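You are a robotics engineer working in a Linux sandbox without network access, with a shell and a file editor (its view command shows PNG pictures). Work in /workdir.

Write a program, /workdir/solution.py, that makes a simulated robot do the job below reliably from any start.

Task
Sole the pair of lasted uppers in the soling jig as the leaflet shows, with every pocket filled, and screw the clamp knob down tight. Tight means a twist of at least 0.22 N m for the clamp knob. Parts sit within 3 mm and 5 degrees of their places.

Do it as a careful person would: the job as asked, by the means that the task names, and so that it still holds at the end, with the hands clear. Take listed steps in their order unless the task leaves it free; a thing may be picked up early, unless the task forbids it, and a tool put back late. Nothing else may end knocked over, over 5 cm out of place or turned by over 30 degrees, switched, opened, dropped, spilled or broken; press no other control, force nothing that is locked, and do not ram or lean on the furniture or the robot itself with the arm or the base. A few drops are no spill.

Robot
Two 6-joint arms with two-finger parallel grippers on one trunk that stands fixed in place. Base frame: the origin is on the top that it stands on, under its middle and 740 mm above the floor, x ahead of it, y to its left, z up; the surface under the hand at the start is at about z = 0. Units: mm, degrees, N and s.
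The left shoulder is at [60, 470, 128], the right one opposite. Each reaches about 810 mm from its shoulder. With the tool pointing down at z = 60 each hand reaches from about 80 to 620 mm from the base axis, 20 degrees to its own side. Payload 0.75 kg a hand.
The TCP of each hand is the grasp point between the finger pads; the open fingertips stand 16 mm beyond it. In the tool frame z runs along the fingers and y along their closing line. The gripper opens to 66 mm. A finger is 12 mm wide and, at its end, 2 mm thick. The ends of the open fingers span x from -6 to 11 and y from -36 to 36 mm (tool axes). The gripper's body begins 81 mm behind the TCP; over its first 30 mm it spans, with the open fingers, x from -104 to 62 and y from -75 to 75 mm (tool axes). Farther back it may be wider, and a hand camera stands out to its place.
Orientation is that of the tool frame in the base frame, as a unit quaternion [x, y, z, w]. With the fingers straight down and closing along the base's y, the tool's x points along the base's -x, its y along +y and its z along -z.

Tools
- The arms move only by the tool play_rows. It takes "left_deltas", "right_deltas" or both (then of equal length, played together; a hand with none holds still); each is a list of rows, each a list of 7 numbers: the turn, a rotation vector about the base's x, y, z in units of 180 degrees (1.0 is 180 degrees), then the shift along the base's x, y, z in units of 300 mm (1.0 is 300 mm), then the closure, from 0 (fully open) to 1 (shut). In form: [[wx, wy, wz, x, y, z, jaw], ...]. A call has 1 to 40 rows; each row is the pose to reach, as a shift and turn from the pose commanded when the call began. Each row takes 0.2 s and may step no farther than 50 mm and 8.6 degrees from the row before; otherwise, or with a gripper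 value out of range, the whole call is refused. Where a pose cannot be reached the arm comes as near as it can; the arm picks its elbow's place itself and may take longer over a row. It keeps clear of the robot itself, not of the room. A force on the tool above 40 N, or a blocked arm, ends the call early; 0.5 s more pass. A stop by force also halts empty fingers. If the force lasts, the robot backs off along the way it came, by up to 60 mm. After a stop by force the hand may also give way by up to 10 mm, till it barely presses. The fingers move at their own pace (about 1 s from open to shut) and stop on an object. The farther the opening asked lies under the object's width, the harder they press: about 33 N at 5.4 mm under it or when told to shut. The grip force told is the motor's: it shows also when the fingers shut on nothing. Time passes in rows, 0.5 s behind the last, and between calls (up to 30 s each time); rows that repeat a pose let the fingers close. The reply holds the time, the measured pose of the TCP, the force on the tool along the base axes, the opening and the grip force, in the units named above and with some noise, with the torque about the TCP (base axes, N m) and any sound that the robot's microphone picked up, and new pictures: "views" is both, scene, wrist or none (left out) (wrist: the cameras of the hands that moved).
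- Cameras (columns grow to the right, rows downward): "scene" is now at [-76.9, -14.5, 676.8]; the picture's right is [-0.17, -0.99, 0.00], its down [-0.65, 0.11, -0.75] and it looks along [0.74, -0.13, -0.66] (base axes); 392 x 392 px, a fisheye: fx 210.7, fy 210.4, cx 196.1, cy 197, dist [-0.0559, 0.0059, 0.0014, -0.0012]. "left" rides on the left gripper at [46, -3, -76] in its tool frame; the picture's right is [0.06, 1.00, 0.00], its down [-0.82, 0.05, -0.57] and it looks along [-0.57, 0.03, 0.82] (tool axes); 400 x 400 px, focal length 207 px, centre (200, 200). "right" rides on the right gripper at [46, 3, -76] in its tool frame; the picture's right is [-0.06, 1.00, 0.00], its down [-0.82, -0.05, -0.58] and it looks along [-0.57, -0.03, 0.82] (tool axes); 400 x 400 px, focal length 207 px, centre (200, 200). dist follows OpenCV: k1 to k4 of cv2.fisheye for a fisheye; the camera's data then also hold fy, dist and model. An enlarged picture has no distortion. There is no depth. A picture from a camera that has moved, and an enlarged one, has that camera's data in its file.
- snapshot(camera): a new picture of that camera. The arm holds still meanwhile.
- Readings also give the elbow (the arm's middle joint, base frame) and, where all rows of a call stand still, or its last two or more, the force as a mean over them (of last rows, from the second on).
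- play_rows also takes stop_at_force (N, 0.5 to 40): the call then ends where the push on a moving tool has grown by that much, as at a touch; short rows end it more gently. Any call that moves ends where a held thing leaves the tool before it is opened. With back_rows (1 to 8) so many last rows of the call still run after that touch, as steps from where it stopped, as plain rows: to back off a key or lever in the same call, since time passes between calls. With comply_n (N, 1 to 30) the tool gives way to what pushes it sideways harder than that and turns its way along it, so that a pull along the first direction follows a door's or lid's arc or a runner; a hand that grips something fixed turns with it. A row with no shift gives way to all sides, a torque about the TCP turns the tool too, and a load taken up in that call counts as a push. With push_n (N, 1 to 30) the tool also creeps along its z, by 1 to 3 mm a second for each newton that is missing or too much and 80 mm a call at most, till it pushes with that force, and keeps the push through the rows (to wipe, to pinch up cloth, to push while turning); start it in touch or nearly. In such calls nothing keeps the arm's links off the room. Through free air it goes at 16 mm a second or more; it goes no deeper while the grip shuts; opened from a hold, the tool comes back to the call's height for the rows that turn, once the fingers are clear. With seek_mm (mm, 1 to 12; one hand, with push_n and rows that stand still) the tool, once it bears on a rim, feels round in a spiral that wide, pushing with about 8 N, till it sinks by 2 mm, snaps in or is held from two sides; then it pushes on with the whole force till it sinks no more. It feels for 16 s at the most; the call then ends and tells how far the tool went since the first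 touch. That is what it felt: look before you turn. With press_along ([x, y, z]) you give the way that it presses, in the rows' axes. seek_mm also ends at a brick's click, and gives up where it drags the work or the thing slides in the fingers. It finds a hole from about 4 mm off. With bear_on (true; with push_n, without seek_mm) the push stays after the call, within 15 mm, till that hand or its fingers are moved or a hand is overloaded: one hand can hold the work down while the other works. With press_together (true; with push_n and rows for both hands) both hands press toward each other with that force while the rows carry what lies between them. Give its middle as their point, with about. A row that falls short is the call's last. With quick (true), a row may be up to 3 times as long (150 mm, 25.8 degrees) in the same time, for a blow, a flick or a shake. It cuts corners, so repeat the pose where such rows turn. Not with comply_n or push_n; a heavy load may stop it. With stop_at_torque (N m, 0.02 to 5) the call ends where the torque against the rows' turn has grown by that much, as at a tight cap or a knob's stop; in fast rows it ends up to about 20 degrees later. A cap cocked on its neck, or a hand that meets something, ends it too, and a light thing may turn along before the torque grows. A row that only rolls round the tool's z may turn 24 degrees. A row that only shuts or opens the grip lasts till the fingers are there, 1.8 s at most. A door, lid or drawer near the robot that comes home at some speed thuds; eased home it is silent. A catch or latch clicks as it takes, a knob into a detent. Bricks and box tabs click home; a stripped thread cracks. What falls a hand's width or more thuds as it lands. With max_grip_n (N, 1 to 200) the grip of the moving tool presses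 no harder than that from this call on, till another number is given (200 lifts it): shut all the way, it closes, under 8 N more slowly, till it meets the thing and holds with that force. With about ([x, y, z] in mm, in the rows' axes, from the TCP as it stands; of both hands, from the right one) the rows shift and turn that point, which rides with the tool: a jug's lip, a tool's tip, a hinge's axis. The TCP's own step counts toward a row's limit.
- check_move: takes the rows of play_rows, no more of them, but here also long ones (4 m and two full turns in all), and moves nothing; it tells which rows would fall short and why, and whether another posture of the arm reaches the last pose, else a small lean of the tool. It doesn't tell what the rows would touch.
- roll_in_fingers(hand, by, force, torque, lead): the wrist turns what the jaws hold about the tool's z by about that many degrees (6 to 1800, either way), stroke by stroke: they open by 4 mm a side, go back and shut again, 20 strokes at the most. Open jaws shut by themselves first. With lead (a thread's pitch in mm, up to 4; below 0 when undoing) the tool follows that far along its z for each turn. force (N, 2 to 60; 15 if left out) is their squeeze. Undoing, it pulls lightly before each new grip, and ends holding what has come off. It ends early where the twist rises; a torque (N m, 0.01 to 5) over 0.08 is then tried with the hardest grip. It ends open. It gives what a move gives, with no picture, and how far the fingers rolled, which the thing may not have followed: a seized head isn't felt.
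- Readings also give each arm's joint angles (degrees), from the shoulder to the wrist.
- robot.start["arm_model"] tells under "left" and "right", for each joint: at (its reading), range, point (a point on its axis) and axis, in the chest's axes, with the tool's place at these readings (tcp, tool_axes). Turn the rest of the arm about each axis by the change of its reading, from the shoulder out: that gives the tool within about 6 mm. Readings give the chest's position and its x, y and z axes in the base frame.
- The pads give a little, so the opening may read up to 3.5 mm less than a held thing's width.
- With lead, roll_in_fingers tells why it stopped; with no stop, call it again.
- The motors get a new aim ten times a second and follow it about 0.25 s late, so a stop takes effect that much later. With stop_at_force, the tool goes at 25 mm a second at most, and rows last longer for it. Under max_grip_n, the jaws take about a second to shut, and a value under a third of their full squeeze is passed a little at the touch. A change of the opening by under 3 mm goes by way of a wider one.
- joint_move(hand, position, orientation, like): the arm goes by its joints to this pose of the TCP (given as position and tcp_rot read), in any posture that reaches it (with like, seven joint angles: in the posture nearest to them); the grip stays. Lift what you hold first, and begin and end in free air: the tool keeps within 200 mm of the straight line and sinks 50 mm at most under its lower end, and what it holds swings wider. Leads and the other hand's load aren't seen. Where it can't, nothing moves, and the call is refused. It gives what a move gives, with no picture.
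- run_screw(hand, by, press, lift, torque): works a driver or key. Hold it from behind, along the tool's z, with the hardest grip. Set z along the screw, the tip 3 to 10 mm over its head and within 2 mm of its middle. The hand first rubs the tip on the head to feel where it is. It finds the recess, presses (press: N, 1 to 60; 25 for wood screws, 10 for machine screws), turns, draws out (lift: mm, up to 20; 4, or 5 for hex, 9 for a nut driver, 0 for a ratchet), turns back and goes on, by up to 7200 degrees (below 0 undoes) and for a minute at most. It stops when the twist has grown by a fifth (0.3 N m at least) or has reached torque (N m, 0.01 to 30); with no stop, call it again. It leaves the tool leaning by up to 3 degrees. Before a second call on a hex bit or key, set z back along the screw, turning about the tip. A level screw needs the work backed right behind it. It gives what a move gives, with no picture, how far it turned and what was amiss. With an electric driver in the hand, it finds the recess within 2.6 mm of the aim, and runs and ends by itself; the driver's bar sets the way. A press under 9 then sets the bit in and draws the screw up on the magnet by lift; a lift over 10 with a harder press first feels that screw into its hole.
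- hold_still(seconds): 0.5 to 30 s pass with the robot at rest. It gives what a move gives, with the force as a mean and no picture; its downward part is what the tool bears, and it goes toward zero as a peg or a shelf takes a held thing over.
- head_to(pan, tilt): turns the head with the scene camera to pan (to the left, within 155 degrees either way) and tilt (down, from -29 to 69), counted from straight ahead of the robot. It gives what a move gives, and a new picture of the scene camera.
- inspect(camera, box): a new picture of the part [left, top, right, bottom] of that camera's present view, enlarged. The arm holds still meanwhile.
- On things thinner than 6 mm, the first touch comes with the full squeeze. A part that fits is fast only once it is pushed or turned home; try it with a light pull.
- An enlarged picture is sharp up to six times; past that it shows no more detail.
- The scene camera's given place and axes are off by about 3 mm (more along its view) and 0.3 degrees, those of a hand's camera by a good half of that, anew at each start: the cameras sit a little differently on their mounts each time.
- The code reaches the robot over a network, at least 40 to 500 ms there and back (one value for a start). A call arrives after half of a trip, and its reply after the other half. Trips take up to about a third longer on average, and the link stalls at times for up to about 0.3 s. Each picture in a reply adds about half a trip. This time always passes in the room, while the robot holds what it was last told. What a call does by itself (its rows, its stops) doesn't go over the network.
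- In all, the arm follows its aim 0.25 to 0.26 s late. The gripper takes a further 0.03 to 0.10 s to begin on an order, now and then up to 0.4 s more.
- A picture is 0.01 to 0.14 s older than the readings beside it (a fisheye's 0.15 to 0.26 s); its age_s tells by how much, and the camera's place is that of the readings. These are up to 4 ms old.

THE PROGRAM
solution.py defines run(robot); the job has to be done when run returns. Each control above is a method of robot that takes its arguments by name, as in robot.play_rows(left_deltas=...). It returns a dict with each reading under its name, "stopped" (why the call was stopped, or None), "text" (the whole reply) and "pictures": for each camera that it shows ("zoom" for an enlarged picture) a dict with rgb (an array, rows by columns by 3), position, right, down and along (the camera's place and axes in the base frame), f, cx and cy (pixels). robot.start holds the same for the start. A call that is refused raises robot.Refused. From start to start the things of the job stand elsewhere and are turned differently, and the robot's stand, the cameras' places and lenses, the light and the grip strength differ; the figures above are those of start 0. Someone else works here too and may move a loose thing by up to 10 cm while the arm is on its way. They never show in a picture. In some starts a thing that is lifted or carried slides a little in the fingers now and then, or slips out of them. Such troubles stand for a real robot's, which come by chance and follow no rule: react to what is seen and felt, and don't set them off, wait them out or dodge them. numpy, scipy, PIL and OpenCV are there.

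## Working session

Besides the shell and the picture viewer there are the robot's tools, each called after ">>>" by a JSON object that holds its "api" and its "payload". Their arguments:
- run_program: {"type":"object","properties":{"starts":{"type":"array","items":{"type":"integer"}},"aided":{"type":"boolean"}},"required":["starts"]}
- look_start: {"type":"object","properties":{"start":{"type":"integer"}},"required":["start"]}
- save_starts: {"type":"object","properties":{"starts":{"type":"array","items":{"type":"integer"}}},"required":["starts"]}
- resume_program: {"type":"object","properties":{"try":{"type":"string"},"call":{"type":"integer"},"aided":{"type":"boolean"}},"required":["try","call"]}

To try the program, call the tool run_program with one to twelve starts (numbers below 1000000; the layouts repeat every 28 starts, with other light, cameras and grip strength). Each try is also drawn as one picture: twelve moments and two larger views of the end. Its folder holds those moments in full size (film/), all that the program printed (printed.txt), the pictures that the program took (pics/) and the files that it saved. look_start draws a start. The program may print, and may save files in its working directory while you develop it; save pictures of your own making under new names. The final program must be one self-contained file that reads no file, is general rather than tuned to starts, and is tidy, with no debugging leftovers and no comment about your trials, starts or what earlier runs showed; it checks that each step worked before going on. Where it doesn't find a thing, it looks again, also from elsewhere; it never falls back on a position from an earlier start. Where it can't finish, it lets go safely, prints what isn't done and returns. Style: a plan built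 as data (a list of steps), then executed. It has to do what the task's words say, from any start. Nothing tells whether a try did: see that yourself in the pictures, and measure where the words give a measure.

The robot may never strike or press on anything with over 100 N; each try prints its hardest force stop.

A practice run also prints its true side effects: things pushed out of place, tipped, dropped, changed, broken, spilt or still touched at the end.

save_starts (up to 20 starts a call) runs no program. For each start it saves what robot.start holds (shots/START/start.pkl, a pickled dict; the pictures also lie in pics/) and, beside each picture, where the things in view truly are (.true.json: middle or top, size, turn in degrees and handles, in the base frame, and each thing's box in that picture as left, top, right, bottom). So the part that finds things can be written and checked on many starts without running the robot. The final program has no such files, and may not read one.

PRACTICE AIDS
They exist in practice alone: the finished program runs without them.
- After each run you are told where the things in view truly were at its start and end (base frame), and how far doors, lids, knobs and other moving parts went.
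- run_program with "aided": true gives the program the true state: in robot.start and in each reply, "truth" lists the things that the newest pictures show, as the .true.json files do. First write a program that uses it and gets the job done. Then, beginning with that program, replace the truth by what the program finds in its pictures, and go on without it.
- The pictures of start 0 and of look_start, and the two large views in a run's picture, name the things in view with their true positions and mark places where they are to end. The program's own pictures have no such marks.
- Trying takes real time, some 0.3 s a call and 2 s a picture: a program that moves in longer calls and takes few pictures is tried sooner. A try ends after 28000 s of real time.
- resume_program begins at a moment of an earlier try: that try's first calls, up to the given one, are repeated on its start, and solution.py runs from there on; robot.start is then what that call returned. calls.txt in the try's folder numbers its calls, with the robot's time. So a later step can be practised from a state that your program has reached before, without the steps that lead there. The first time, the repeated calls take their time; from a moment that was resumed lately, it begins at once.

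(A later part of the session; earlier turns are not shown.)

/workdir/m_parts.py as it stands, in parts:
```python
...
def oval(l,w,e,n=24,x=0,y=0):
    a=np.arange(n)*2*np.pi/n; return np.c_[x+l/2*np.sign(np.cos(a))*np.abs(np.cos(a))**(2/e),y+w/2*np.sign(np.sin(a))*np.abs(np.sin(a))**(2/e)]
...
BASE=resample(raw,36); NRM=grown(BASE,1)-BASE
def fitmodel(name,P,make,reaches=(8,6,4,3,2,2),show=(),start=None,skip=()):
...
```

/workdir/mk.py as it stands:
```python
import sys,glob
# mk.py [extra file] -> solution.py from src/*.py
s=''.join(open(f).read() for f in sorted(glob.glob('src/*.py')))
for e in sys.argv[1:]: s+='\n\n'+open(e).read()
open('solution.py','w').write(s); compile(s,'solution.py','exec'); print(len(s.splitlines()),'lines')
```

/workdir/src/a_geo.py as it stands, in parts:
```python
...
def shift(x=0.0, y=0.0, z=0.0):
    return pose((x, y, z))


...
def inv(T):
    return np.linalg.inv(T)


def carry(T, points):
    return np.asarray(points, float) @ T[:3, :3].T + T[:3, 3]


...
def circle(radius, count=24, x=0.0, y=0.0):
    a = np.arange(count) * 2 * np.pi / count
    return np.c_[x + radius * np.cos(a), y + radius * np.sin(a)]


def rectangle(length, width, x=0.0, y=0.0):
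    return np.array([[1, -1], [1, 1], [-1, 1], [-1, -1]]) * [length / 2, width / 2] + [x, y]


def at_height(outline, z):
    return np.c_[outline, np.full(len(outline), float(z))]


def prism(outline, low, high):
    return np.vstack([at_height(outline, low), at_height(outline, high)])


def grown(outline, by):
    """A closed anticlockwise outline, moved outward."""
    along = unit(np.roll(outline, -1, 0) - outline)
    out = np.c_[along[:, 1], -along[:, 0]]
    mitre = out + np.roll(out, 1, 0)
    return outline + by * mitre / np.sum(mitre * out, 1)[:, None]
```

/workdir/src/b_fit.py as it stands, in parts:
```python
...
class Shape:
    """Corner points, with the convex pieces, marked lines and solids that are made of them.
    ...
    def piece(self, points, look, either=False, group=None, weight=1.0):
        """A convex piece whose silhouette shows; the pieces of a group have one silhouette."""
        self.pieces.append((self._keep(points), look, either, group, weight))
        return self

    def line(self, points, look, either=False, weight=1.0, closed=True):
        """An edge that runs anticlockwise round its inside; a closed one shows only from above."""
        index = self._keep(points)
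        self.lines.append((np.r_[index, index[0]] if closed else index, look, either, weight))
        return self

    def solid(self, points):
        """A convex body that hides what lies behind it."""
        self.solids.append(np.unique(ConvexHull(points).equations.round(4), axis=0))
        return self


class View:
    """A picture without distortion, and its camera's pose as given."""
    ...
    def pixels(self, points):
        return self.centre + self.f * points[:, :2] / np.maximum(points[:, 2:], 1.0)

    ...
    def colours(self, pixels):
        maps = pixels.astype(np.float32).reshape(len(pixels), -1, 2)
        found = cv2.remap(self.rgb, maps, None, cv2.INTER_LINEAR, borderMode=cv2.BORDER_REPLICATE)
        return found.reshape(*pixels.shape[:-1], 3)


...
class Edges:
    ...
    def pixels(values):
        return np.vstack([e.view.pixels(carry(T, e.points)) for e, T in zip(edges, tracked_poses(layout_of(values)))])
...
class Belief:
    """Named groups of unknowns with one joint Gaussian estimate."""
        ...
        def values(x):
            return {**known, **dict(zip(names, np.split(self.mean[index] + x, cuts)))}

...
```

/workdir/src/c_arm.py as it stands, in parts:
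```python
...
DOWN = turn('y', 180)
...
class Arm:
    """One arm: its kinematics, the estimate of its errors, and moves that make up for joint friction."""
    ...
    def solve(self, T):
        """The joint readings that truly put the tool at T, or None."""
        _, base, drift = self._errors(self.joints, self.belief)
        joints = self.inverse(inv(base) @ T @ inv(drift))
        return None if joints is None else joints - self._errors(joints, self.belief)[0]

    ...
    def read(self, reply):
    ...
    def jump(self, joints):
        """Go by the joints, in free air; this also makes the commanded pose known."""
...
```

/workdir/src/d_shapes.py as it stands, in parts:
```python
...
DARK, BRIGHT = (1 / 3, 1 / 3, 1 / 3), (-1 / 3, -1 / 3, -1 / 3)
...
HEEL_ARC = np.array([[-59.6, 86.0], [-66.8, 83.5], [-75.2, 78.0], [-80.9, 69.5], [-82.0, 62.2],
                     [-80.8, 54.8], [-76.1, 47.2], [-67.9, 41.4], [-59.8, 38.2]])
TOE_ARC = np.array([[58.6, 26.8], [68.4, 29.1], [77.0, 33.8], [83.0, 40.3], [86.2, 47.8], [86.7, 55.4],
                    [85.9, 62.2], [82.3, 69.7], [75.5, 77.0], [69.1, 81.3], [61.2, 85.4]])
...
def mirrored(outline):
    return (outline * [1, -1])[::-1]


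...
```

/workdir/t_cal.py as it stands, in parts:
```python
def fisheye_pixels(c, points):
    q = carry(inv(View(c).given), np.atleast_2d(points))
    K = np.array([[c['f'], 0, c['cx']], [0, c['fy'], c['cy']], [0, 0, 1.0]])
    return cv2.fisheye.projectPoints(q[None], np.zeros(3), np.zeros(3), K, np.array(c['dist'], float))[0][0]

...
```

View /tmp/m.png

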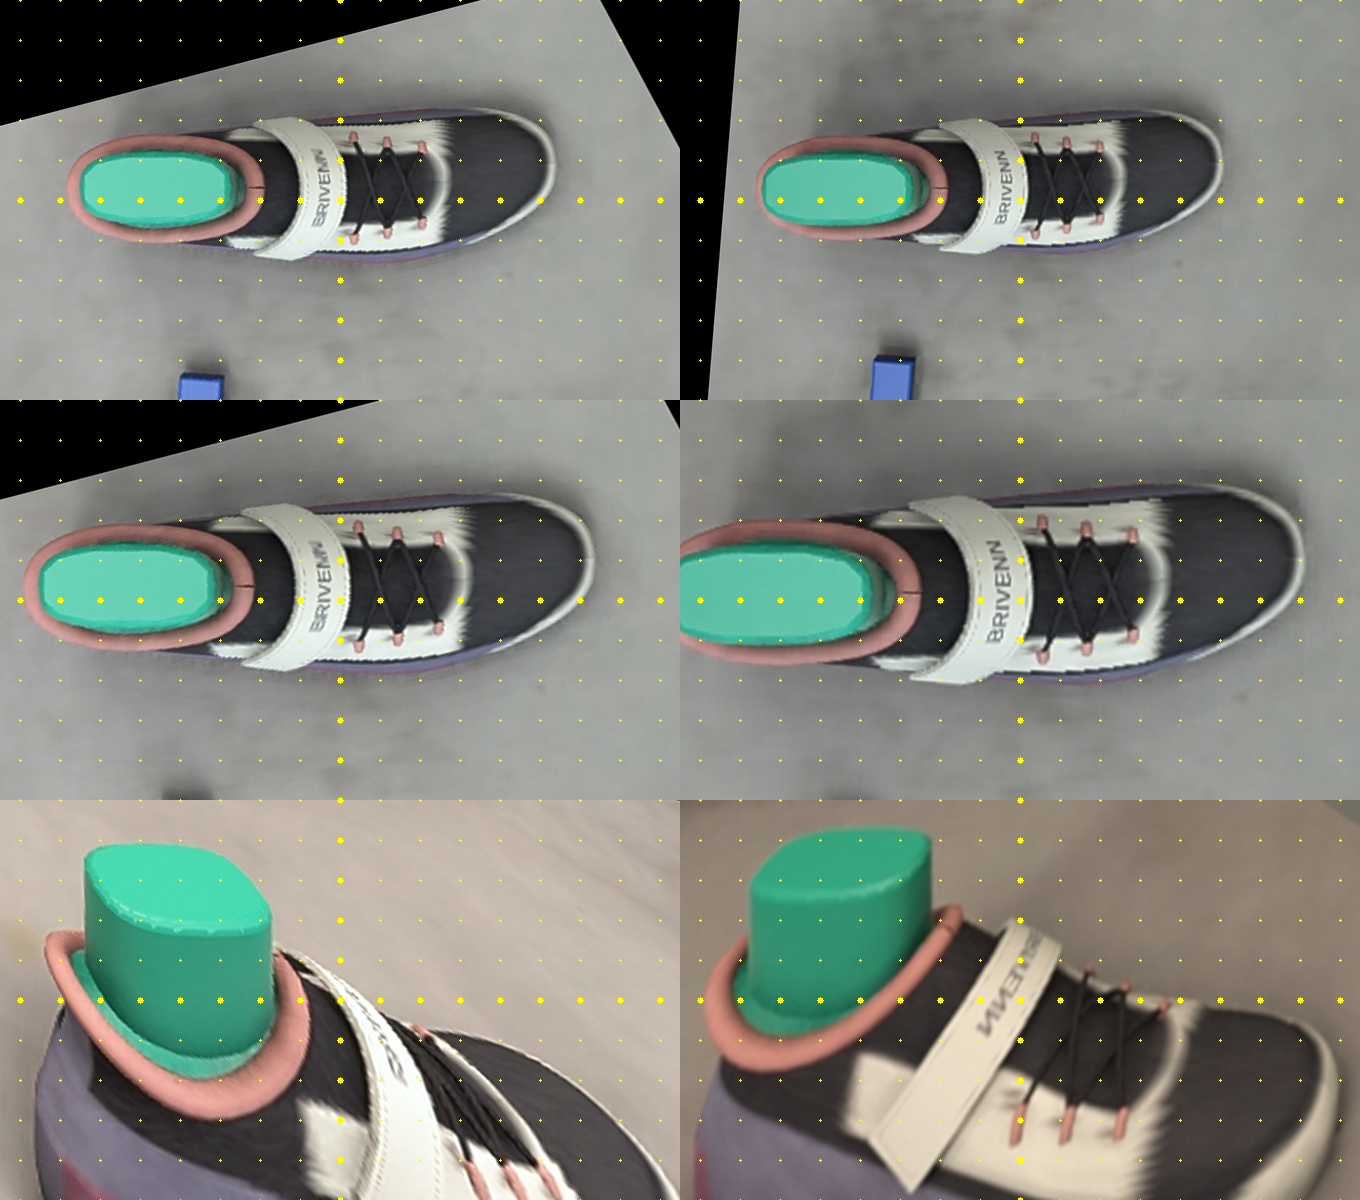

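```bash
cd /workdir && cat > m_upper.py <<'E'
exec(open('m_parts.py').read().split("if __name__")[0])
PINK=(-1,0.6,0.4)
pm=pickle.load(open('model_midsole.pkl','rb')); SOLE=BASE+NRM*pm['d'][:,None]
def m3(P,m): return P if m>0 else (P*[1,-1,1])[::-1]
def upper(p,m):
    o=oval(p['nl'],p['nw'],p['ne'],24,p['nx']); N=np.vstack([prism(o,48,p['H']-p['c']),at_height(grown(o,-p['c']),p['H'])])
    ring=oval(p['cl'],p['cw'],2.3,16,p['cx']); a=np.arange(16)*np.pi/8; z=p['cz'][0]+p['cz'][1]*np.cos(a)+p['cz'][2]*np.cos(2*a); r=p['cr']
    inner=np.c_[grown(ring,-r*.7),z+r*.7*0]
    C=np.vstack([np.c_[grown(ring,r*np.cos(t)),z+r*np.sin(t)] for t in np.radians([-60,-30,0,30,60,90])])
    neck=Shape(1).piece(N,TEAL,group='n').piece(inner,TEAL,group='n',weight=.3).solid(N)
    rest=Shape().piece(C,PINK,weight=.5)
    for k in('rear','front'): rest.line(m3(p[k],m),BRIGHT,closed=False)
    rest.line(m3(p['toe'],m),DARK,closed=False)
    B=np.vstack([at_height(grown(SOLE,p['o1']),p['z1']),at_height(SOLE+NRM*np.interp(np.arange(36),np.arange(0,36,3),p['o2'],period=36)[:,None],12),p['toe']+[0,0,1],C,p['rear'],p['front'],p['heel']])
    rest.piece(m3(B,m),DARK,weight=.5)
    return [neck,rest]
P=dict(nl=(39,2),nw=(20,2),ne=(2.8,.5),nx=(-46,3),H=(79,3),c=(1,.5),cl=(49,2),cw=(25,2),cx=(-48,2),cz=([48,2,4],3),cr=(3,.7),
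  rear=([[-16,17,38],[-12,10,48],[-10,0,52],[-12,-10,48],[-16,-17,38]],[3,1,3]*5),front=([[-4,-18,34],[0,-10,44],[2,0,48],[0,10,44],[-4,18,34]],[3,1,3]*5),
  toe=([[48,-22,16],[60,-21,17],[68,-16,18],[71,-8,18],[68,0,18],[60,7,17],[48,13,16]],2),o1=(-4.5,1),z1=(2,1),o2=(np.full(12,-4.5),1.5),heel=([[-73,0,28],[-62,14,28],[-62,-14,28]],2))
p=fitmodel('upper',P,upper,(16,12,8,6,4,3,2,2),show=(0,2,3,8,17,23))
E
time python m_upper.py
```

```text
nl 38.56 +- 0.09
nw 18.37 +- 0.08
ne 2.87 +- 0.04
nx -44.52 +- 0.11
H 80.01 +- 0.35
c 1.62 +- 0.35
cl 49.81 +- 0.09
cw 25.12 +- 0.08
cx -45.68 +- 0.11
cz [53.23, 2.22, 5.3] +- 0.12
cr 3.02 +- 0.02
rear [[-16.91, 17.51, 43.97], [-9.72, 8.58, 53.02], [-8.04, -0.06, 55.05], [-9.97, -9.02, 52.73], [-17.73, -17.51, 43.04]] +- 1.12
front [[-2.66, -18.18, 38.65], [3.51, -9.69, 46.12], [5.11, -0.05, 48.03], [3.59, 9.21, 46.23], [-2.58, 18.62, 39.38]] +- 0.65
toe [[49.77, -24.94, 10.67], [60.84, -20.84, 12.6], [68.48, -15.42, 12.78], [70.77, -8.52, 12.61], [69.23, -0.39, 12.53], [63.34, 6.18, 12.35], [52.79, 13.55, 12.01]] +- 1.89
o1 -3.98 +- 0.07
z1 -2.26 +- 0.19
o2 [-1.48, -4.7, -4.07, -3.82, -6.43, -7.66, -7.91, -5.93, -5.84, -5.31, -4.21, -2.09] +- 0.64
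heel [[-73.0, 0.0, 28.0], [-62.0, 14.0, 28.0], [-62.0, -14.0, 28.0]] +- 2.0
inst [[5.1, 3.4, 0.4, 1.1], [-1.4, 3.2, 0.4, -1.3], [2.4, 4.0, -0.8, -0.8], [-1.2, -5.6, -0.3, 2.0]]
scores [np.float64(0.55), np.float64(0.56), np.float64(0.58), np.float64(0.55), np.float64(0.56), np.float64(0.58), np.float64(0.7), np.float64(0.58), np.float64(0.53), np.float64(0.52), np.float64(0.61), np.float64(0.55), np.float64(0.62), np.float64(0.6), np.float64(0.65), np.float64(0.53), np.float64(0.59), np.float64(0.59), np.float64(0.57), np.float64(0.55), np.float64(0.5), np.float64(0.49), np.float64(0.46), np.float64(0.49), np.float64(0.37), np.float64(0.54)]
cam shift [0.36 0.42 0.43 0.13 0.09 0.11]
real	0m12.707s
user	0m14.348s
sys	0m0.220s
```

View /tmp/m.png

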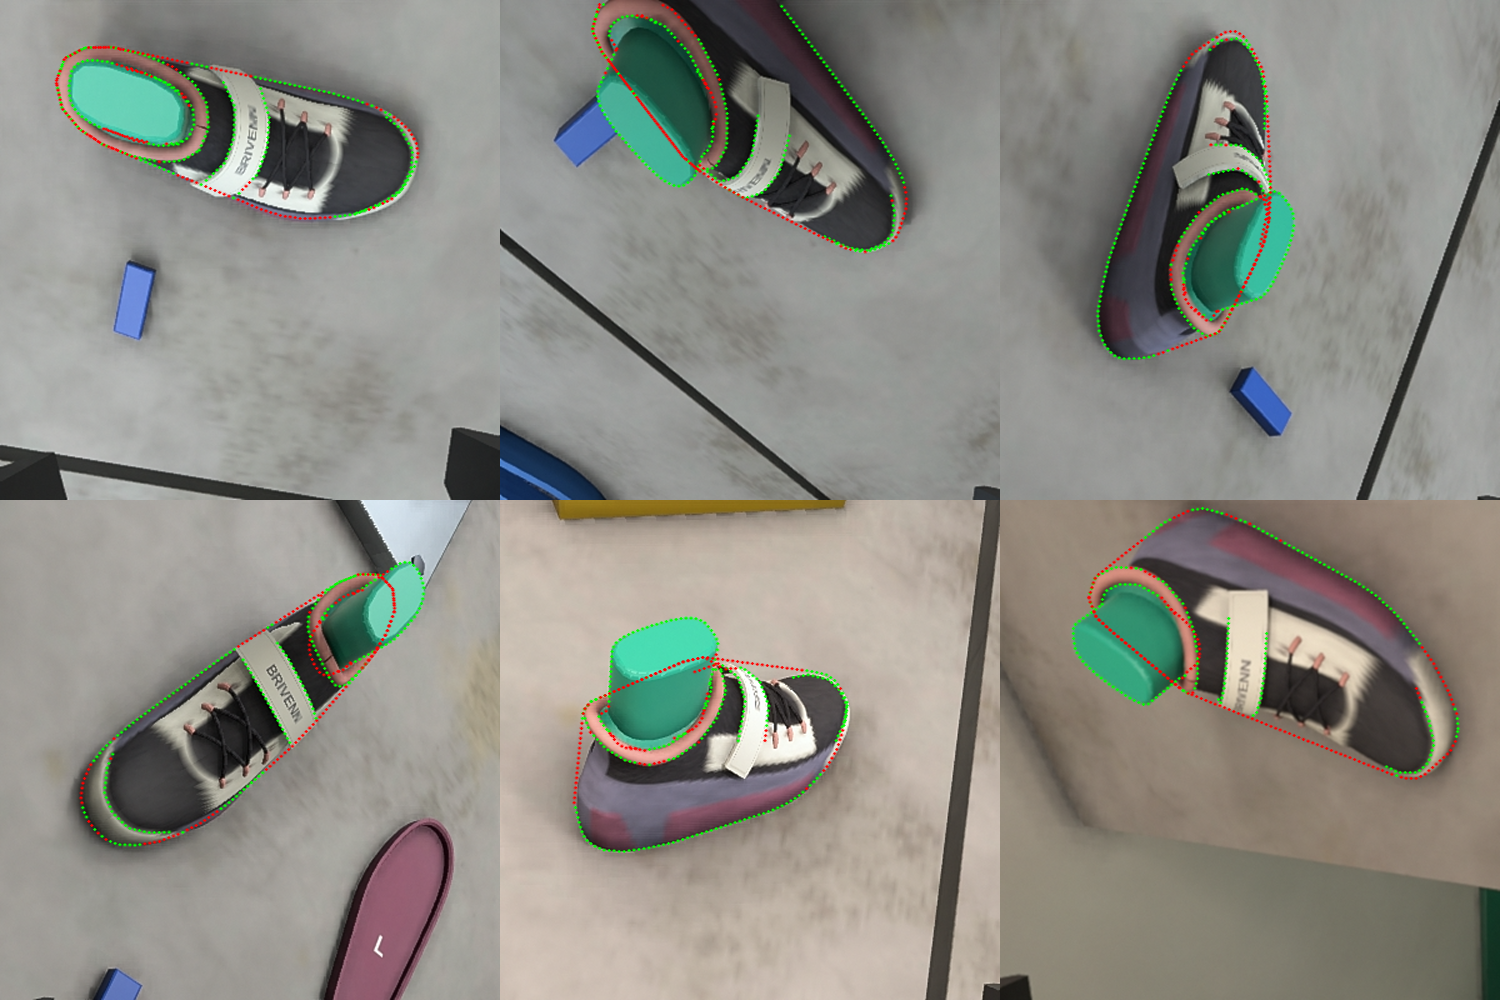

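```bash
cd /workdir && cat > a.py <<'E'
exec(open('dev.py').read()); exec(open('t_cal.py').read())
ims=[]
for s in range(20):
    c=pickle.load(open(f'shots/{s}/start.pkl','rb'))['pictures']['scene']
    X,Y=np.meshgrid(np.arange(520,230,-1.),np.arange(190,-190,-1.),indexing='ij')
    px=fisheye_pixels(c,np.c_[X.ravel(),Y.ravel(),np.full(X.size,12.)]).reshape(*X.shape,2).astype(np.float32)-.5
    im=cv2.remap(c['rgb'],px,None,cv2.INTER_CUBIC); f=im.astype(np.float32); bl=(f[...,2]-f[...,0])/(f.sum(2)+30); bl-=np.median(bl)
    K=np.zeros((221,221),np.float32)
    for m in(HEEL_ARC,TOE_ARC,mirrored(HEEL_ARC),mirrored(TOE_ARC)): cv2.polylines(K,[np.round(110-m[:,::-1]).astype(np.int32)],False,1,8)
    r=cv2.filter2D(bl,-1,K-K.mean(),borderType=cv2.BORDER_CONSTANT); i,j=np.unravel_index(r.argmax(),r.shape); J=X[i,j],Y[i,j]
    print(s,J,[round(float(np.hypot(J[0]-41.4-60,J[1]-y))) for y in(470,-470)])
    cv2.circle(im,(j,i),4,(255,0,0),-1); ims.append(cv2.resize(im[...,::-1],None,fx=.7,fy=.7))
cv2.imwrite('/tmp/m.png',np.vstack([np.hstack(ims[i:i+5]) for i in range(0,20,5)]))
E
python a.py
```

```text
0 (np.float64(359.0), np.float64(37.0)) [504, 569]
1 (np.float64(414.0), np.float64(-20.0)) [581, 548]
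2 (np.float64(411.0), np.float64(-17.0)) [577, 549]
3 (np.float64(418.0), np.float64(-12.0)) [577, 557]
4 (np.float64(360.0), np.float64(32.0)) [509, 565]
5 (np.float64(410.0), np.float64(-20.0)) [579, 546]
6 (np.float64(409.0), np.float64(-21.0)) [579, 544]
7 (np.float64(358.0), np.float64(33.0)) [507, 565]
8 (np.float64(411.0), np.float64(-17.0)) [577, 549]
9 (np.float64(410.0), np.float64(-20.0)) [579, 546]
10 (np.float64(308.0), np.float64(-17.0)) [529, 498]
11 (np.float64(363.0), np.float64(-67.0)) [597, 480]
12 (np.float64(420.0), np.float64(-19.0)) [584, 552]
13 (np.float64(414.0), np.float64(-23.0)) [584, 545]
14 (np.float64(409.0), np.float64(-20.0)) [579, 545]
15 (np.float64(411.0), np.float64(-19.0)) [579, 547]
16 (np.float64(363.0), np.float64(33.0)) [509, 567]
17 (np.float64(363.0), np.float64(33.0)) [509, 567]
18 (np.float64(414.0), np.float64(-16.0)) [578, 551]
19 (np.float64(415.0), np.float64(-14.0)) [577, 553]
```

View /tmp/m.png

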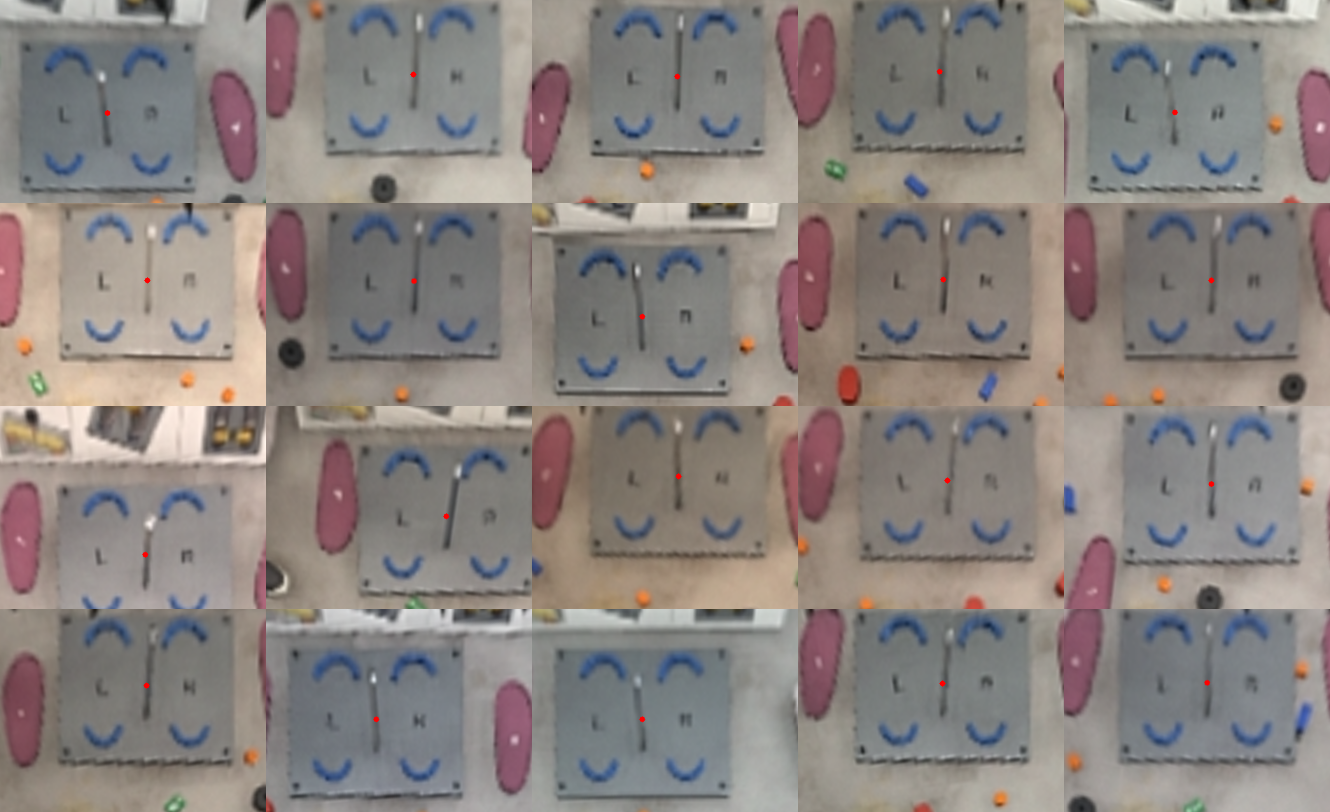

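```bash
cd /workdir && cat > t_sur.py <<'E'
def run(robot):
    import pickle
    b=Belief(); arms={s:Arm(robot,s,b) for s in('left','right')}; SG={'left':1,'right':-1}; truth={}
    for a in arms.values(): a.jump(a.solve(shift(230,SG[a.side]*560,330)@DOWN))
    for t in robot.start['truth']: truth[t['name'],tuple(t['centre'])]=t
    r=robot.head_to(pan=0,tilt=60); c=r['pictures']['scene']; pics=[]
    for x in(170,520):
        for y in(-370,0,370):
            px=fisheye_pixels(c,at_height(rectangle(370,390,x,y),0)); m=(px.min(0)+px.max(0))/2; h=(px.max(0)-px.min(0)).max()/2
            r=robot.inspect(camera='scene',box=[int(v) for v in(*(m-h),*(m+h))]); pics.append(r['pictures']['zoom'])
            for t in r.get('truth',[]): truth[t['name'],tuple(t['centre'])]=t
    pickle.dump(dict(scene=c,pics=pics,truth=list(truth.values())),open('log.pkl','wb'))
E
python mk.py t_cal.py t_sur.py
```

```text
723 lines
```

>>> {"api": "run_program", "payload": {"starts": [0,3,5,10,11,13,14,17], "aided": true}}

```text
start 0: the program ran to its end; ended at 9 s after 9 calls; force stops 0; side effects: none; picture: runs/012_start0/film.png
truly, at the start (base frame, mm): left outsole middle [169.0, 303.0, 5.0], turned -84.0 degrees; left midsole middle [506.0, 463.0, 11.0], turned 36.0 degrees; lasted left upper middle [311.0, 294.0, 41.0], turned 77.0 degrees; cushion pad middle [191.0, -60.0, 5.0], turned -138.0 degrees; cushion pad middle [321.0, 474.0, 5.0], turned -79.0 degrees; heel light middle [445.0, 204.0, 5.0], turned 13.0 degrees; arch shank middle [292.0, 429.0, 5.0], turned 92.0 degrees; press cap middle [174.0, 69.0, 9.0], turned -106.0 degrees; right outsole middle [348.0, -154.0, 5.0], turned 8.0 degrees; right midsole middle [381.0, -260.0, 11.0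], turned 15.0 degrees; lasted right upper middle [319.0, -397.0, 41.0], turned -4.0 degrees; cushion pad middle [232.0, -40.0, 5.0], turned -152.0 degrees; cushion pad middle [250.0, -296.0, 5.0], turned 46.0 degrees; heel light middle [233.0, -208.0, 5.0], turned 122.0 degrees; arch shank middle [271.0, -474.0, 5.0], turned -98.0 degrees; press cap middle [125.0, -168.0, 9.0], turned 60.0 degrees
truly, at the end (base frame, mm): left outsole middle [169.0, 303.0, 5.0], turned -84.0 degrees; left midsole middle [506.0, 463.0, 11.0], turned 36.0 degrees; lasted left upper middle [311.0, 294.0, 41.0], turned 77.0 degrees; cushion pad middle [321.0, 474.0, 5.0], turned -79.0 degrees; heel light middle [445.0, 204.0, 5.0], turned 13.0 degrees; arch shank middle [292.0, 429.0, 5.0], turned 92.0 degrees; press cap middle [174.0, 69.0, 9.0], turned -106.0 degrees; right outsole middle [348.0, -154.0, 5.0], turned 8.0 degrees; right midsole middle [381.0, -260.0, 11.0], turned 15.0 degrees; lasted right upper middle [319.0, -397.0, 41.0], turned -4.0 degrees; cushion pad middle [250.0, -296.0, 5.0], turned 46.0 degrees; arch shank middle [271.0, -474.0, 5.0], turned -98.0 degrees; press cap middle [125.0, -168.0, 9.0], turned 60.0 degrees; press bar middle [575.0, -226.0, 6.0], turned -160.0 degrees; clamp knob middle [225.0, -148.0, 9.0], turned 78.0 degrees; left cavity frame middle [388.0, -789.0, 14.0], turned -90.0 degrees

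start 3: the program ran to its end; ended at 10 s after 9 calls; force stops 0; side effects: none; picture: runs/012_start3/film.png
truly, at the start (base frame, mm): left outsole middle [418.0, 160.0, 5.0], turned 174.0 degrees; left midsole middle [552.0, 296.0, 11.0], turned 150.0 degrees; lasted left upper middle [437.0, 443.0, 41.0], turned -11.0 degrees; cushion pad middle [185.0, 79.0, 5.0], turned 48.0 degrees; cushion pad middle [259.0, 430.0, 5.0], turned -128.0 degrees; heel light middle [275.0, 129.0, 5.0], turned 158.0 degrees; arch shank middle [252.0, 13.0, 5.0], turned -132.0 degrees; press cap middle [329.0, 248.0, 9.0], turned -133.0 degrees; right outsole middle [361.0, -235.0, 5.0], turned 22.0 degrees; right midsole middle [505.0, -372.0, 11.0], turned 2.0 degrees; lasted right upper middle [89.0, -291.0, 41.0], turned 177.0 degrees; cushion pad middle [491.0, -218.0, 5.0], turned -96.0 degrees; cushion pad middle [187.0, -129.0, 5.0], turned 74.0 degrees; heel light middle [284.0, -455.0, 5.0], turned 89.0 degrees; press cap middle [371.0, -411.0, 9.0], turned -28.0 degrees; press bar middle [662.0, -330.0, 6.0], turned -89.0 degrees
truly, at the end (base frame, mm): left outsole middle [418.0, 160.0, 5.0], turned 174.0 degrees; left midsole middle [552.0, 296.0, 11.0], turned 150.0 degrees; lasted left upper middle [437.0, 443.0, 41.0], turned -11.0 degrees; cushion pad middle [259.0, 430.0, 5.0], turned -128.0 degrees; heel light middle [275.0, 129.0, 5.0], turned 158.0 degrees; arch shank middle [252.0, 13.0, 5.0], turned -132.0 degrees; press cap middle [329.0, 248.0, 9.0], turned -133.0 degrees; right outsole middle [361.0, -235.0, 5.0], turned 22.0 degrees; right midsole middle [505.0, -372.0, 11.0], turned 2.0 degrees; lasted right upper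 middle [89.0, -291.0, 41.0], turned 177.0 degrees; cushion pad middle [605.0, -446.0, 5.0], turned 29.0 degrees; heel light middle [284.0, -455.0, 5.0], turned 89.0 degrees; press cap middle [371.0, -411.0, 9.0], turned -28.0 degrees; press bar middle [662.0, -330.0, 6.0], turned -89.0 degrees; clamp knob middle [205.0, 192.0, 9.0], turned -98.0 degrees

start 5: the program ran to its end; ended at 8 s after 9 calls; force stops 0; side effects: none; picture: runs/012_start5/film.png
truly, at the start (base frame, mm): left outsole middle [432.0, 189.0, 5.0], turned 2.0 degrees; left midsole middle [448.0, 334.0, 11.0], turned -3.0 degrees; lasted left upper middle [502.0, 467.0, 41.0], turned 148.0 degrees; cushion pad middle [273.0, -79.0, 5.0], turned 105.0 degrees; cushion pad middle [296.0, 247.0, 5.0], turned 27.0 degrees; cushion pad middle [321.0, 157.0, 5.0], turned -59.0 degrees; heel light middle [266.0, 137.0, 5.0], turned 117.0 degrees; arch shank middle [352.0, 399.0, 5.0], turned 174.0 degrees; press cap middle [267.0, 345.0, 9.0], turned 155.0 degrees; right outsole middle [412.0, -210.0, 5.0], turned -178.0 degrees; right midsole middle [574.0, -318.0, 11.0], turned 17.0 degrees; lasted right upper middle [423.0, -505.0, 41.0], turned -45.0 degrees; cushion pad middle [251.0, -137.0, 5.0], turned 81.0 degrees; cushion pad middle [224.0, -242.0, 5.0], turned -35.0 degrees; heel light middle [179.0, -344.0, 5.0], turned 28.0 degrees; press cap middle [155.0, -60.0, 9.0], turned -33.0 degrees
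truly, at the end (base frame, mm): left outsole middle [432.0, 189.0, 5.0], turned 2.0 degrees; left midsole middle [448.0, 334.0, 11.0], turned -3.0 degrees; lasted left upper middle [502.0, 467.0, 41.0], turned 148.0 degrees; cushion pad middle [273.0, -79.0, 5.0], turned 105.0 degrees; cushion pad middle [296.0, 247.0, 5.0], turned 27.0 degrees; cushion pad middle [321.0, 157.0, 5.0], turned -59.0 degrees; heel light middle [266.0, 137.0, 5.0], turned 117.0 degrees; arch shank middle [352.0, 399.0, 5.0], turned 174.0 degrees; press cap middle [267.0, 345.0, 9.0], turned 155.0 degrees; right outsole middle [412.0, -210.0, 5.0], turned -178.0 degrees; right midsole middle [574.0, -318.0, 11.0], turned 17.0 degrees; lasted right upper middle [423.0, -505.0, 41.0], turned -45.0 degrees; cushion pad middle [392.0, -345.0, 5.0], turned 133.0 degrees; heel light middle [179.0, -344.0, 5.0], turned 28.0 degrees; press cap middle [155.0, -60.0, 9.0], turned -33.0 degrees; press bar middle [584.0, -464.0, 6.0], turned 122.0 degrees

start 10: the program ran to its end; ended at 7 s after 9 calls; force stops 0; side effects: none; picture: runs/012_start10/film.png
truly, at the start (base frame, mm): left outsole middle [343.0, 159.0, 5.0], turned 1.0 degrees; left midsole middle [266.0, 308.0, 11.0], turned 180.0 degrees; lasted left upper middle [411.0, 448.0, 41.0], turned 68.0 degrees; cushion pad middle [226.0, 436.0, 5.0], turned -9.0 degrees; heel light middle [193.0, 42.0, 5.0], turned -170.0 degrees; press cap middle [157.0, 188.0, 9.0], turned -144.0 degrees; right outsole middle [292.0, -214.0, 5.0], turned 171.0 degrees; right midsole middle [556.0, -372.0, 11.0], turned 71.0 degrees; lasted right upper middle [277.0, -498.0, 41.0], turned -86.0 degrees; cushion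 pad middle [247.0, -381.0, 5.0], turned 90.0 degrees; cushion pad middle [150.0, -372.0, 5.0], turned -63.0 degrees; arch shank middle [109.0, -357.0, 5.0], turned 92.0 degrees; press cap middle [53.0, -327.0, 9.0], turned -147.0 degrees; press bar middle [398.0, -447.0, 6.0], turned 109.0 degrees; clamp knob middle [138.0, 116.0, 9.0], turned -62.0 degrees; soling leaflet middle [547.0, -18.0, 133.0], turned -91.0 degrees
truly, at the end (base frame, mm): left outsole middle [343.0, 159.0, 5.0], turned 1.0 degrees; left midsole middle [266.0, 308.0, 11.0], turned 180.0 degrees; lasted left upper middle [411.0, 448.0, 41.0], turned 68.0 degrees; cushion pad middle [226.0, 436.0, 5.0], turned -9.0 degrees; press cap middle [157.0, 188.0, 9.0], turned -144.0 degrees; right outsole middle [292.0, -214.0, 5.0], turned 171.0 degrees; right midsole middle [556.0, -372.0, 11.0], turned 71.0 degrees; lasted right upper middle [277.0, -498.0, 41.0], turned -86.0 degrees; cushion pad middle [247.0, -381.0, 5.0], turned 90.0 degrees; cushion pad middle [150.0, -372.0, 5.0], turned -63.0 degrees; press cap middle [53.0, -327.0, 9.0], turned -147.0 degrees; press bar middle [398.0, -447.0, 6.0], turned 109.0 degrees; clamp knob middle [138.0, 116.0, 9.0], turned -62.0 degrees; left cavity frame middle [338.0, -839.0, 14.0], turned -90.0 degrees

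start 11: the program ran to its end; ended at 8 s after 9 calls; force stops 0; side effects: none; picture: runs/012_start11/film.png
truly, at the start (base frame, mm): left outsole middle [396.0, 86.0, 5.0], turned 180.0 degrees; left midsole middle [494.0, 204.0, 11.0], turned 168.0 degrees; lasted left upper middle [287.0, 230.0, 41.0], turned -100.0 degrees; cushion pad middle [302.0, 428.0, 5.0], turned -166.0 degrees; heel light middle [233.0, -27.0, 5.0], turned 132.0 degrees; arch shank middle [81.0, 201.0, 5.0], turned 92.0 degrees; press cap middle [52.0, 107.0, 9.0], turned 26.0 degrees; right outsole middle [381.0, -243.0, 5.0], turned 1.0 degrees; right midsole middle [354.0, -344.0, 11.0], turned 4.0 degrees; lasted right upper middle [459.0, -521.0, 41.0], turned 108.0 degrees; cushion pad middle [257.0, -407.0, 5.0], turned 5.0 degrees; cushion pad middle [237.0, -292.0, 5.0], turned -72.0 degrees; heel light middle [25.0, -305.0, 5.0], turned -88.0 degrees; arch shank middle [48.0, -199.0, 5.0], turned 139.0 degrees; press cap middle [260.0, -475.0, 9.0], turned 24.0 degrees; press bar middle [591.0, -434.0, 6.0], turned -39.0 degrees
truly, at the end (base frame, mm): left outsole middle [396.0, 86.0, 5.0], turned 180.0 degrees; left midsole middle [494.0, 204.0, 11.0], turned 168.0 degrees; lasted left upper middle [287.0, 230.0, 41.0], turned -100.0 degrees; cushion pad middle [302.0, 428.0, 5.0], turned -166.0 degrees; cushion pad middle [458.0, 413.0, 5.0], turned 43.0 degrees; heel light middle [233.0, -27.0, 5.0], turned 132.0 degrees; arch shank middle [81.0, 201.0, 5.0], turned 92.0 degrees; press cap middle [52.0, 107.0, 9.0], turned 26.0 degrees; right outsole middle [381.0, -243.0, 5.0], turned 1.0 degrees; right midsole middle [354.0,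 -344.0, 11.0], turned 4.0 degrees; lasted right upper middle [459.0, -521.0, 41.0], turned 108.0 degrees; cushion pad middle [257.0, -407.0, 5.0], turned 5.0 degrees; cushion pad middle [237.0, -292.0, 5.0], turned -72.0 degrees; heel light middle [25.0, -305.0, 5.0], turned -88.0 degrees; arch shank middle [48.0, -199.0, 5.0], turned 139.0 degrees; press cap middle [260.0, -475.0, 9.0], turned 24.0 degrees

start 13: the program ran to its end; ended at 11 s after 9 calls; force stops 0; side effects: none; picture: runs/012_start13/film.png
truly, at the start (base frame, mm): left outsole middle [441.0, 166.0, 5.0], turned -6.0 degrees; left midsole middle [145.0, 333.0, 11.0], turned -150.0 degrees; lasted left upper middle [610.0, 380.0, 41.0], turned 90.0 degrees; cushion pad middle [237.0, 96.0, 5.0], turned 78.0 degrees; cushion pad middle [323.0, 190.0, 5.0], turned -132.0 degrees; heel light middle [550.0, 381.0, 5.0], turned 66.0 degrees; arch shank middle [374.0, 332.0, 5.0], turned 152.0 degrees; press cap middle [220.0, -59.0, 9.0], turned 5.0 degrees; right outsole middle [629.0, -354.0, 5.0], turned 112.0 degrees; right midsole middle [431.0, -285.0, 11.0], turned 2.0 degrees; lasted right upper middle [490.0, -456.0, 41.0], turned 69.0 degrees; cushion pad middle [219.0, -256.0, 5.0], turned -173.0 degrees; cushion pad middle [378.0, -405.0, 5.0], turned -149.0 degrees; cushion pad middle [405.0, -448.0, 5.0], turned 98.0 degrees; arch shank middle [118.0, -181.0, 5.0], turned -113.0 degrees; press cap middle [272.0, -199.0, 9.0], turned -54.0 degrees
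truly, at the end (base frame, mm): left outsole middle [441.0, 166.0, 5.0], turned -6.0 degrees; left midsole middle [145.0, 333.0, 11.0], turned -150.0 degrees; lasted left upper middle [610.0, 380.0, 41.0], turned 90.0 degrees; cushion pad middle [498.0, 249.0, 5.0], turned 31.0 degrees; cushion pad middle [237.0, 96.0, 5.0], turned 78.0 degrees; cushion pad middle [323.0, 190.0, 5.0], turned -132.0 degrees; heel light middle [550.0, 381.0, 5.0], turned 66.0 degrees; arch shank middle [374.0, 332.0, 5.0], turned 152.0 degrees; press cap middle [220.0, -59.0, 9.0], turned 5.0 degrees; right outsole middle [629.0, -354.0, 5.0], turned 112.0 degrees; right midsole middle [431.0, -285.0, 11.0], turned 2.0 degrees; lasted right upper middle [490.0, -456.0, 41.0], turned 69.0 degrees; cushion pad middle [219.0, -256.0, 5.0], turned -173.0 degrees; cushion pad middle [405.0, -448.0, 5.0], turned 98.0 degrees; arch shank middle [118.0, -181.0, 5.0], turned -113.0 degrees; press cap middle [272.0, -199.0, 9.0], turned -54.0 degrees

start 14: the program ran to its end; ended at 10 s after 9 calls; force stops 0; side effects: none; picture: runs/012_start14/film.png
truly, at the start (base frame, mm): left outsole middle [264.0, 153.0, 5.0], turned 167.0 degrees; left midsole middle [471.0, 277.0, 11.0], turned -21.0 degrees; lasted left upper middle [203.0, 326.0, 41.0], turned 179.0 degrees; cushion pad middle [273.0, 48.0, 5.0], turned 29.0 degrees; cushion pad middle [312.0, 467.0, 5.0], turned 56.0 degrees; cushion pad middle [313.0, 236.0, 5.0], turned 140.0 degrees; heel light middle [140.0, 180.0, 5.0], turned -89.0 degrees; arch shank middle [396.0, 185.0, 5.0], turned -175.0 degrees; press cap middle [324.0, 350.0, 9.0], turned 104.0 degrees; right outsole middle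 [344.0, -217.0, 5.0], turned -1.0 degrees; right midsole middle [417.0, -313.0, 11.0], turned -1.0 degrees; lasted right upper middle [183.0, -317.0, 41.0], turned 158.0 degrees; cushion pad middle [551.0, -258.0, 5.0], turned -165.0 degrees; cushion pad middle [389.0, -474.0, 5.0], turned -33.0 degrees; cushion pad middle [412.0, -157.0, 5.0], turned 29.0 degrees; heel light middle [571.0, -478.0, 5.0], turned 26.0 degrees
truly, at the end (base frame, mm): left outsole middle [264.0, 153.0, 5.0], turned 167.0 degrees; left midsole middle [471.0, 277.0, 11.0], turned -21.0 degrees; lasted left upper middle [203.0, 326.0, 41.0], turned 179.0 degrees; cushion pad middle [273.0, 48.0, 5.0], turned 29.0 degrees; cushion pad middle [312.0, 467.0, 5.0], turned 56.0 degrees; cushion pad middle [313.0, 236.0, 5.0], turned 140.0 degrees; arch shank middle [396.0, 185.0, 5.0], turned -175.0 degrees; press cap middle [324.0, 350.0, 9.0], turned 104.0 degrees; right outsole middle [344.0, -217.0, 5.0], turned -1.0 degrees; right midsole middle [417.0, -313.0, 11.0], turned -1.0 degrees; lasted right upper middle [183.0, -317.0, 41.0], turned 158.0 degrees; cushion pad middle [389.0, -474.0, 5.0], turned -33.0 degrees; cushion pad middle [412.0, -157.0, 5.0], turned 29.0 degrees; heel light middle [571.0, -478.0, 5.0], turned 26.0 degrees; arch shank middle [213.0, -418.0, 5.0], turned 24.0 degrees; press cap middle [162.0, -224.0, 9.0], turned -18.0 degrees

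start 17: the program ran to its end; ended at 9 s after 9 calls; force stops 0; side effects: none; picture: runs/012_start17/film.png
truly, at the start (base frame, mm): left outsole middle [387.0, 224.0, 5.0], turned 0.0 degrees; left midsole middle [322.0, 319.0, 11.0], turned -177.0 degrees; lasted left upper middle [578.0, 414.0, 41.0], turned 81.0 degrees; cushion pad middle [219.0, 218.0, 5.0], turned -57.0 degrees; cushion pad middle [358.0, 405.0, 5.0], turned -102.0 degrees; heel light middle [345.0, 450.0, 5.0], turned 117.0 degrees; arch shank middle [259.0, 423.0, 5.0], turned 121.0 degrees; press cap middle [95.0, 299.0, 9.0], turned -17.0 degrees; right outsole middle [304.0, -432.0, 5.0], turned 150.0 degrees; right midsole middle [336.0, -223.0, 11.0], turned 9.0 degrees; lasted right upper middle [580.0, -304.0, 41.0], turned -18.0 degrees; cushion pad middle [224.0, 29.0, 5.0], turned -65.0 degrees; heel light middle [188.0, -103.0, 5.0], turned 145.0 degrees; arch shank middle [98.0, -319.0, 5.0], turned -113.0 degrees; press cap middle [102.0, -175.0, 9.0], turned -178.0 degrees; press bar middle [519.0, -458.0, 6.0], turned -119.0 degrees
truly, at the end (base frame, mm): left outsole middle [387.0, 224.0, 5.0], turned 0.0 degrees; left midsole middle [322.0, 319.0, 11.0], turned -177.0 degrees; lasted left upper middle [578.0, 414.0, 41.0], turned 81.0 degrees; cushion pad middle [219.0, 218.0, 5.0], turned -57.0 degrees; cushion pad middle [358.0, 405.0, 5.0], turned -102.0 degrees; heel light middle [345.0, 450.0, 5.0], turned 117.0 degrees; arch shank middle [259.0, 423.0, 5.0], turned 121.0 degrees; press cap middle [95.0, 299.0, 9.0], turned -17.0 degrees; right outsole middle [304.0, -432.0, 5.0], turned 150.0 degrees; right midsole middle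 [336.0, -223.0, 11.0], turned 9.0 degrees; lasted right upper middle [580.0, -304.0, 41.0], turned -18.0 degrees; cushion pad middle [224.0, 29.0, 5.0], turned -65.0 degrees; arch shank middle [98.0, -319.0, 5.0], turned -113.0 degrees; press cap middle [102.0, -175.0, 9.0], turned -178.0 degrees; press bar middle [519.0, -458.0, 6.0], turned -119.0 degrees; clamp knob middle [140.0, 221.0, 9.0], turned -69.0 degrees
```

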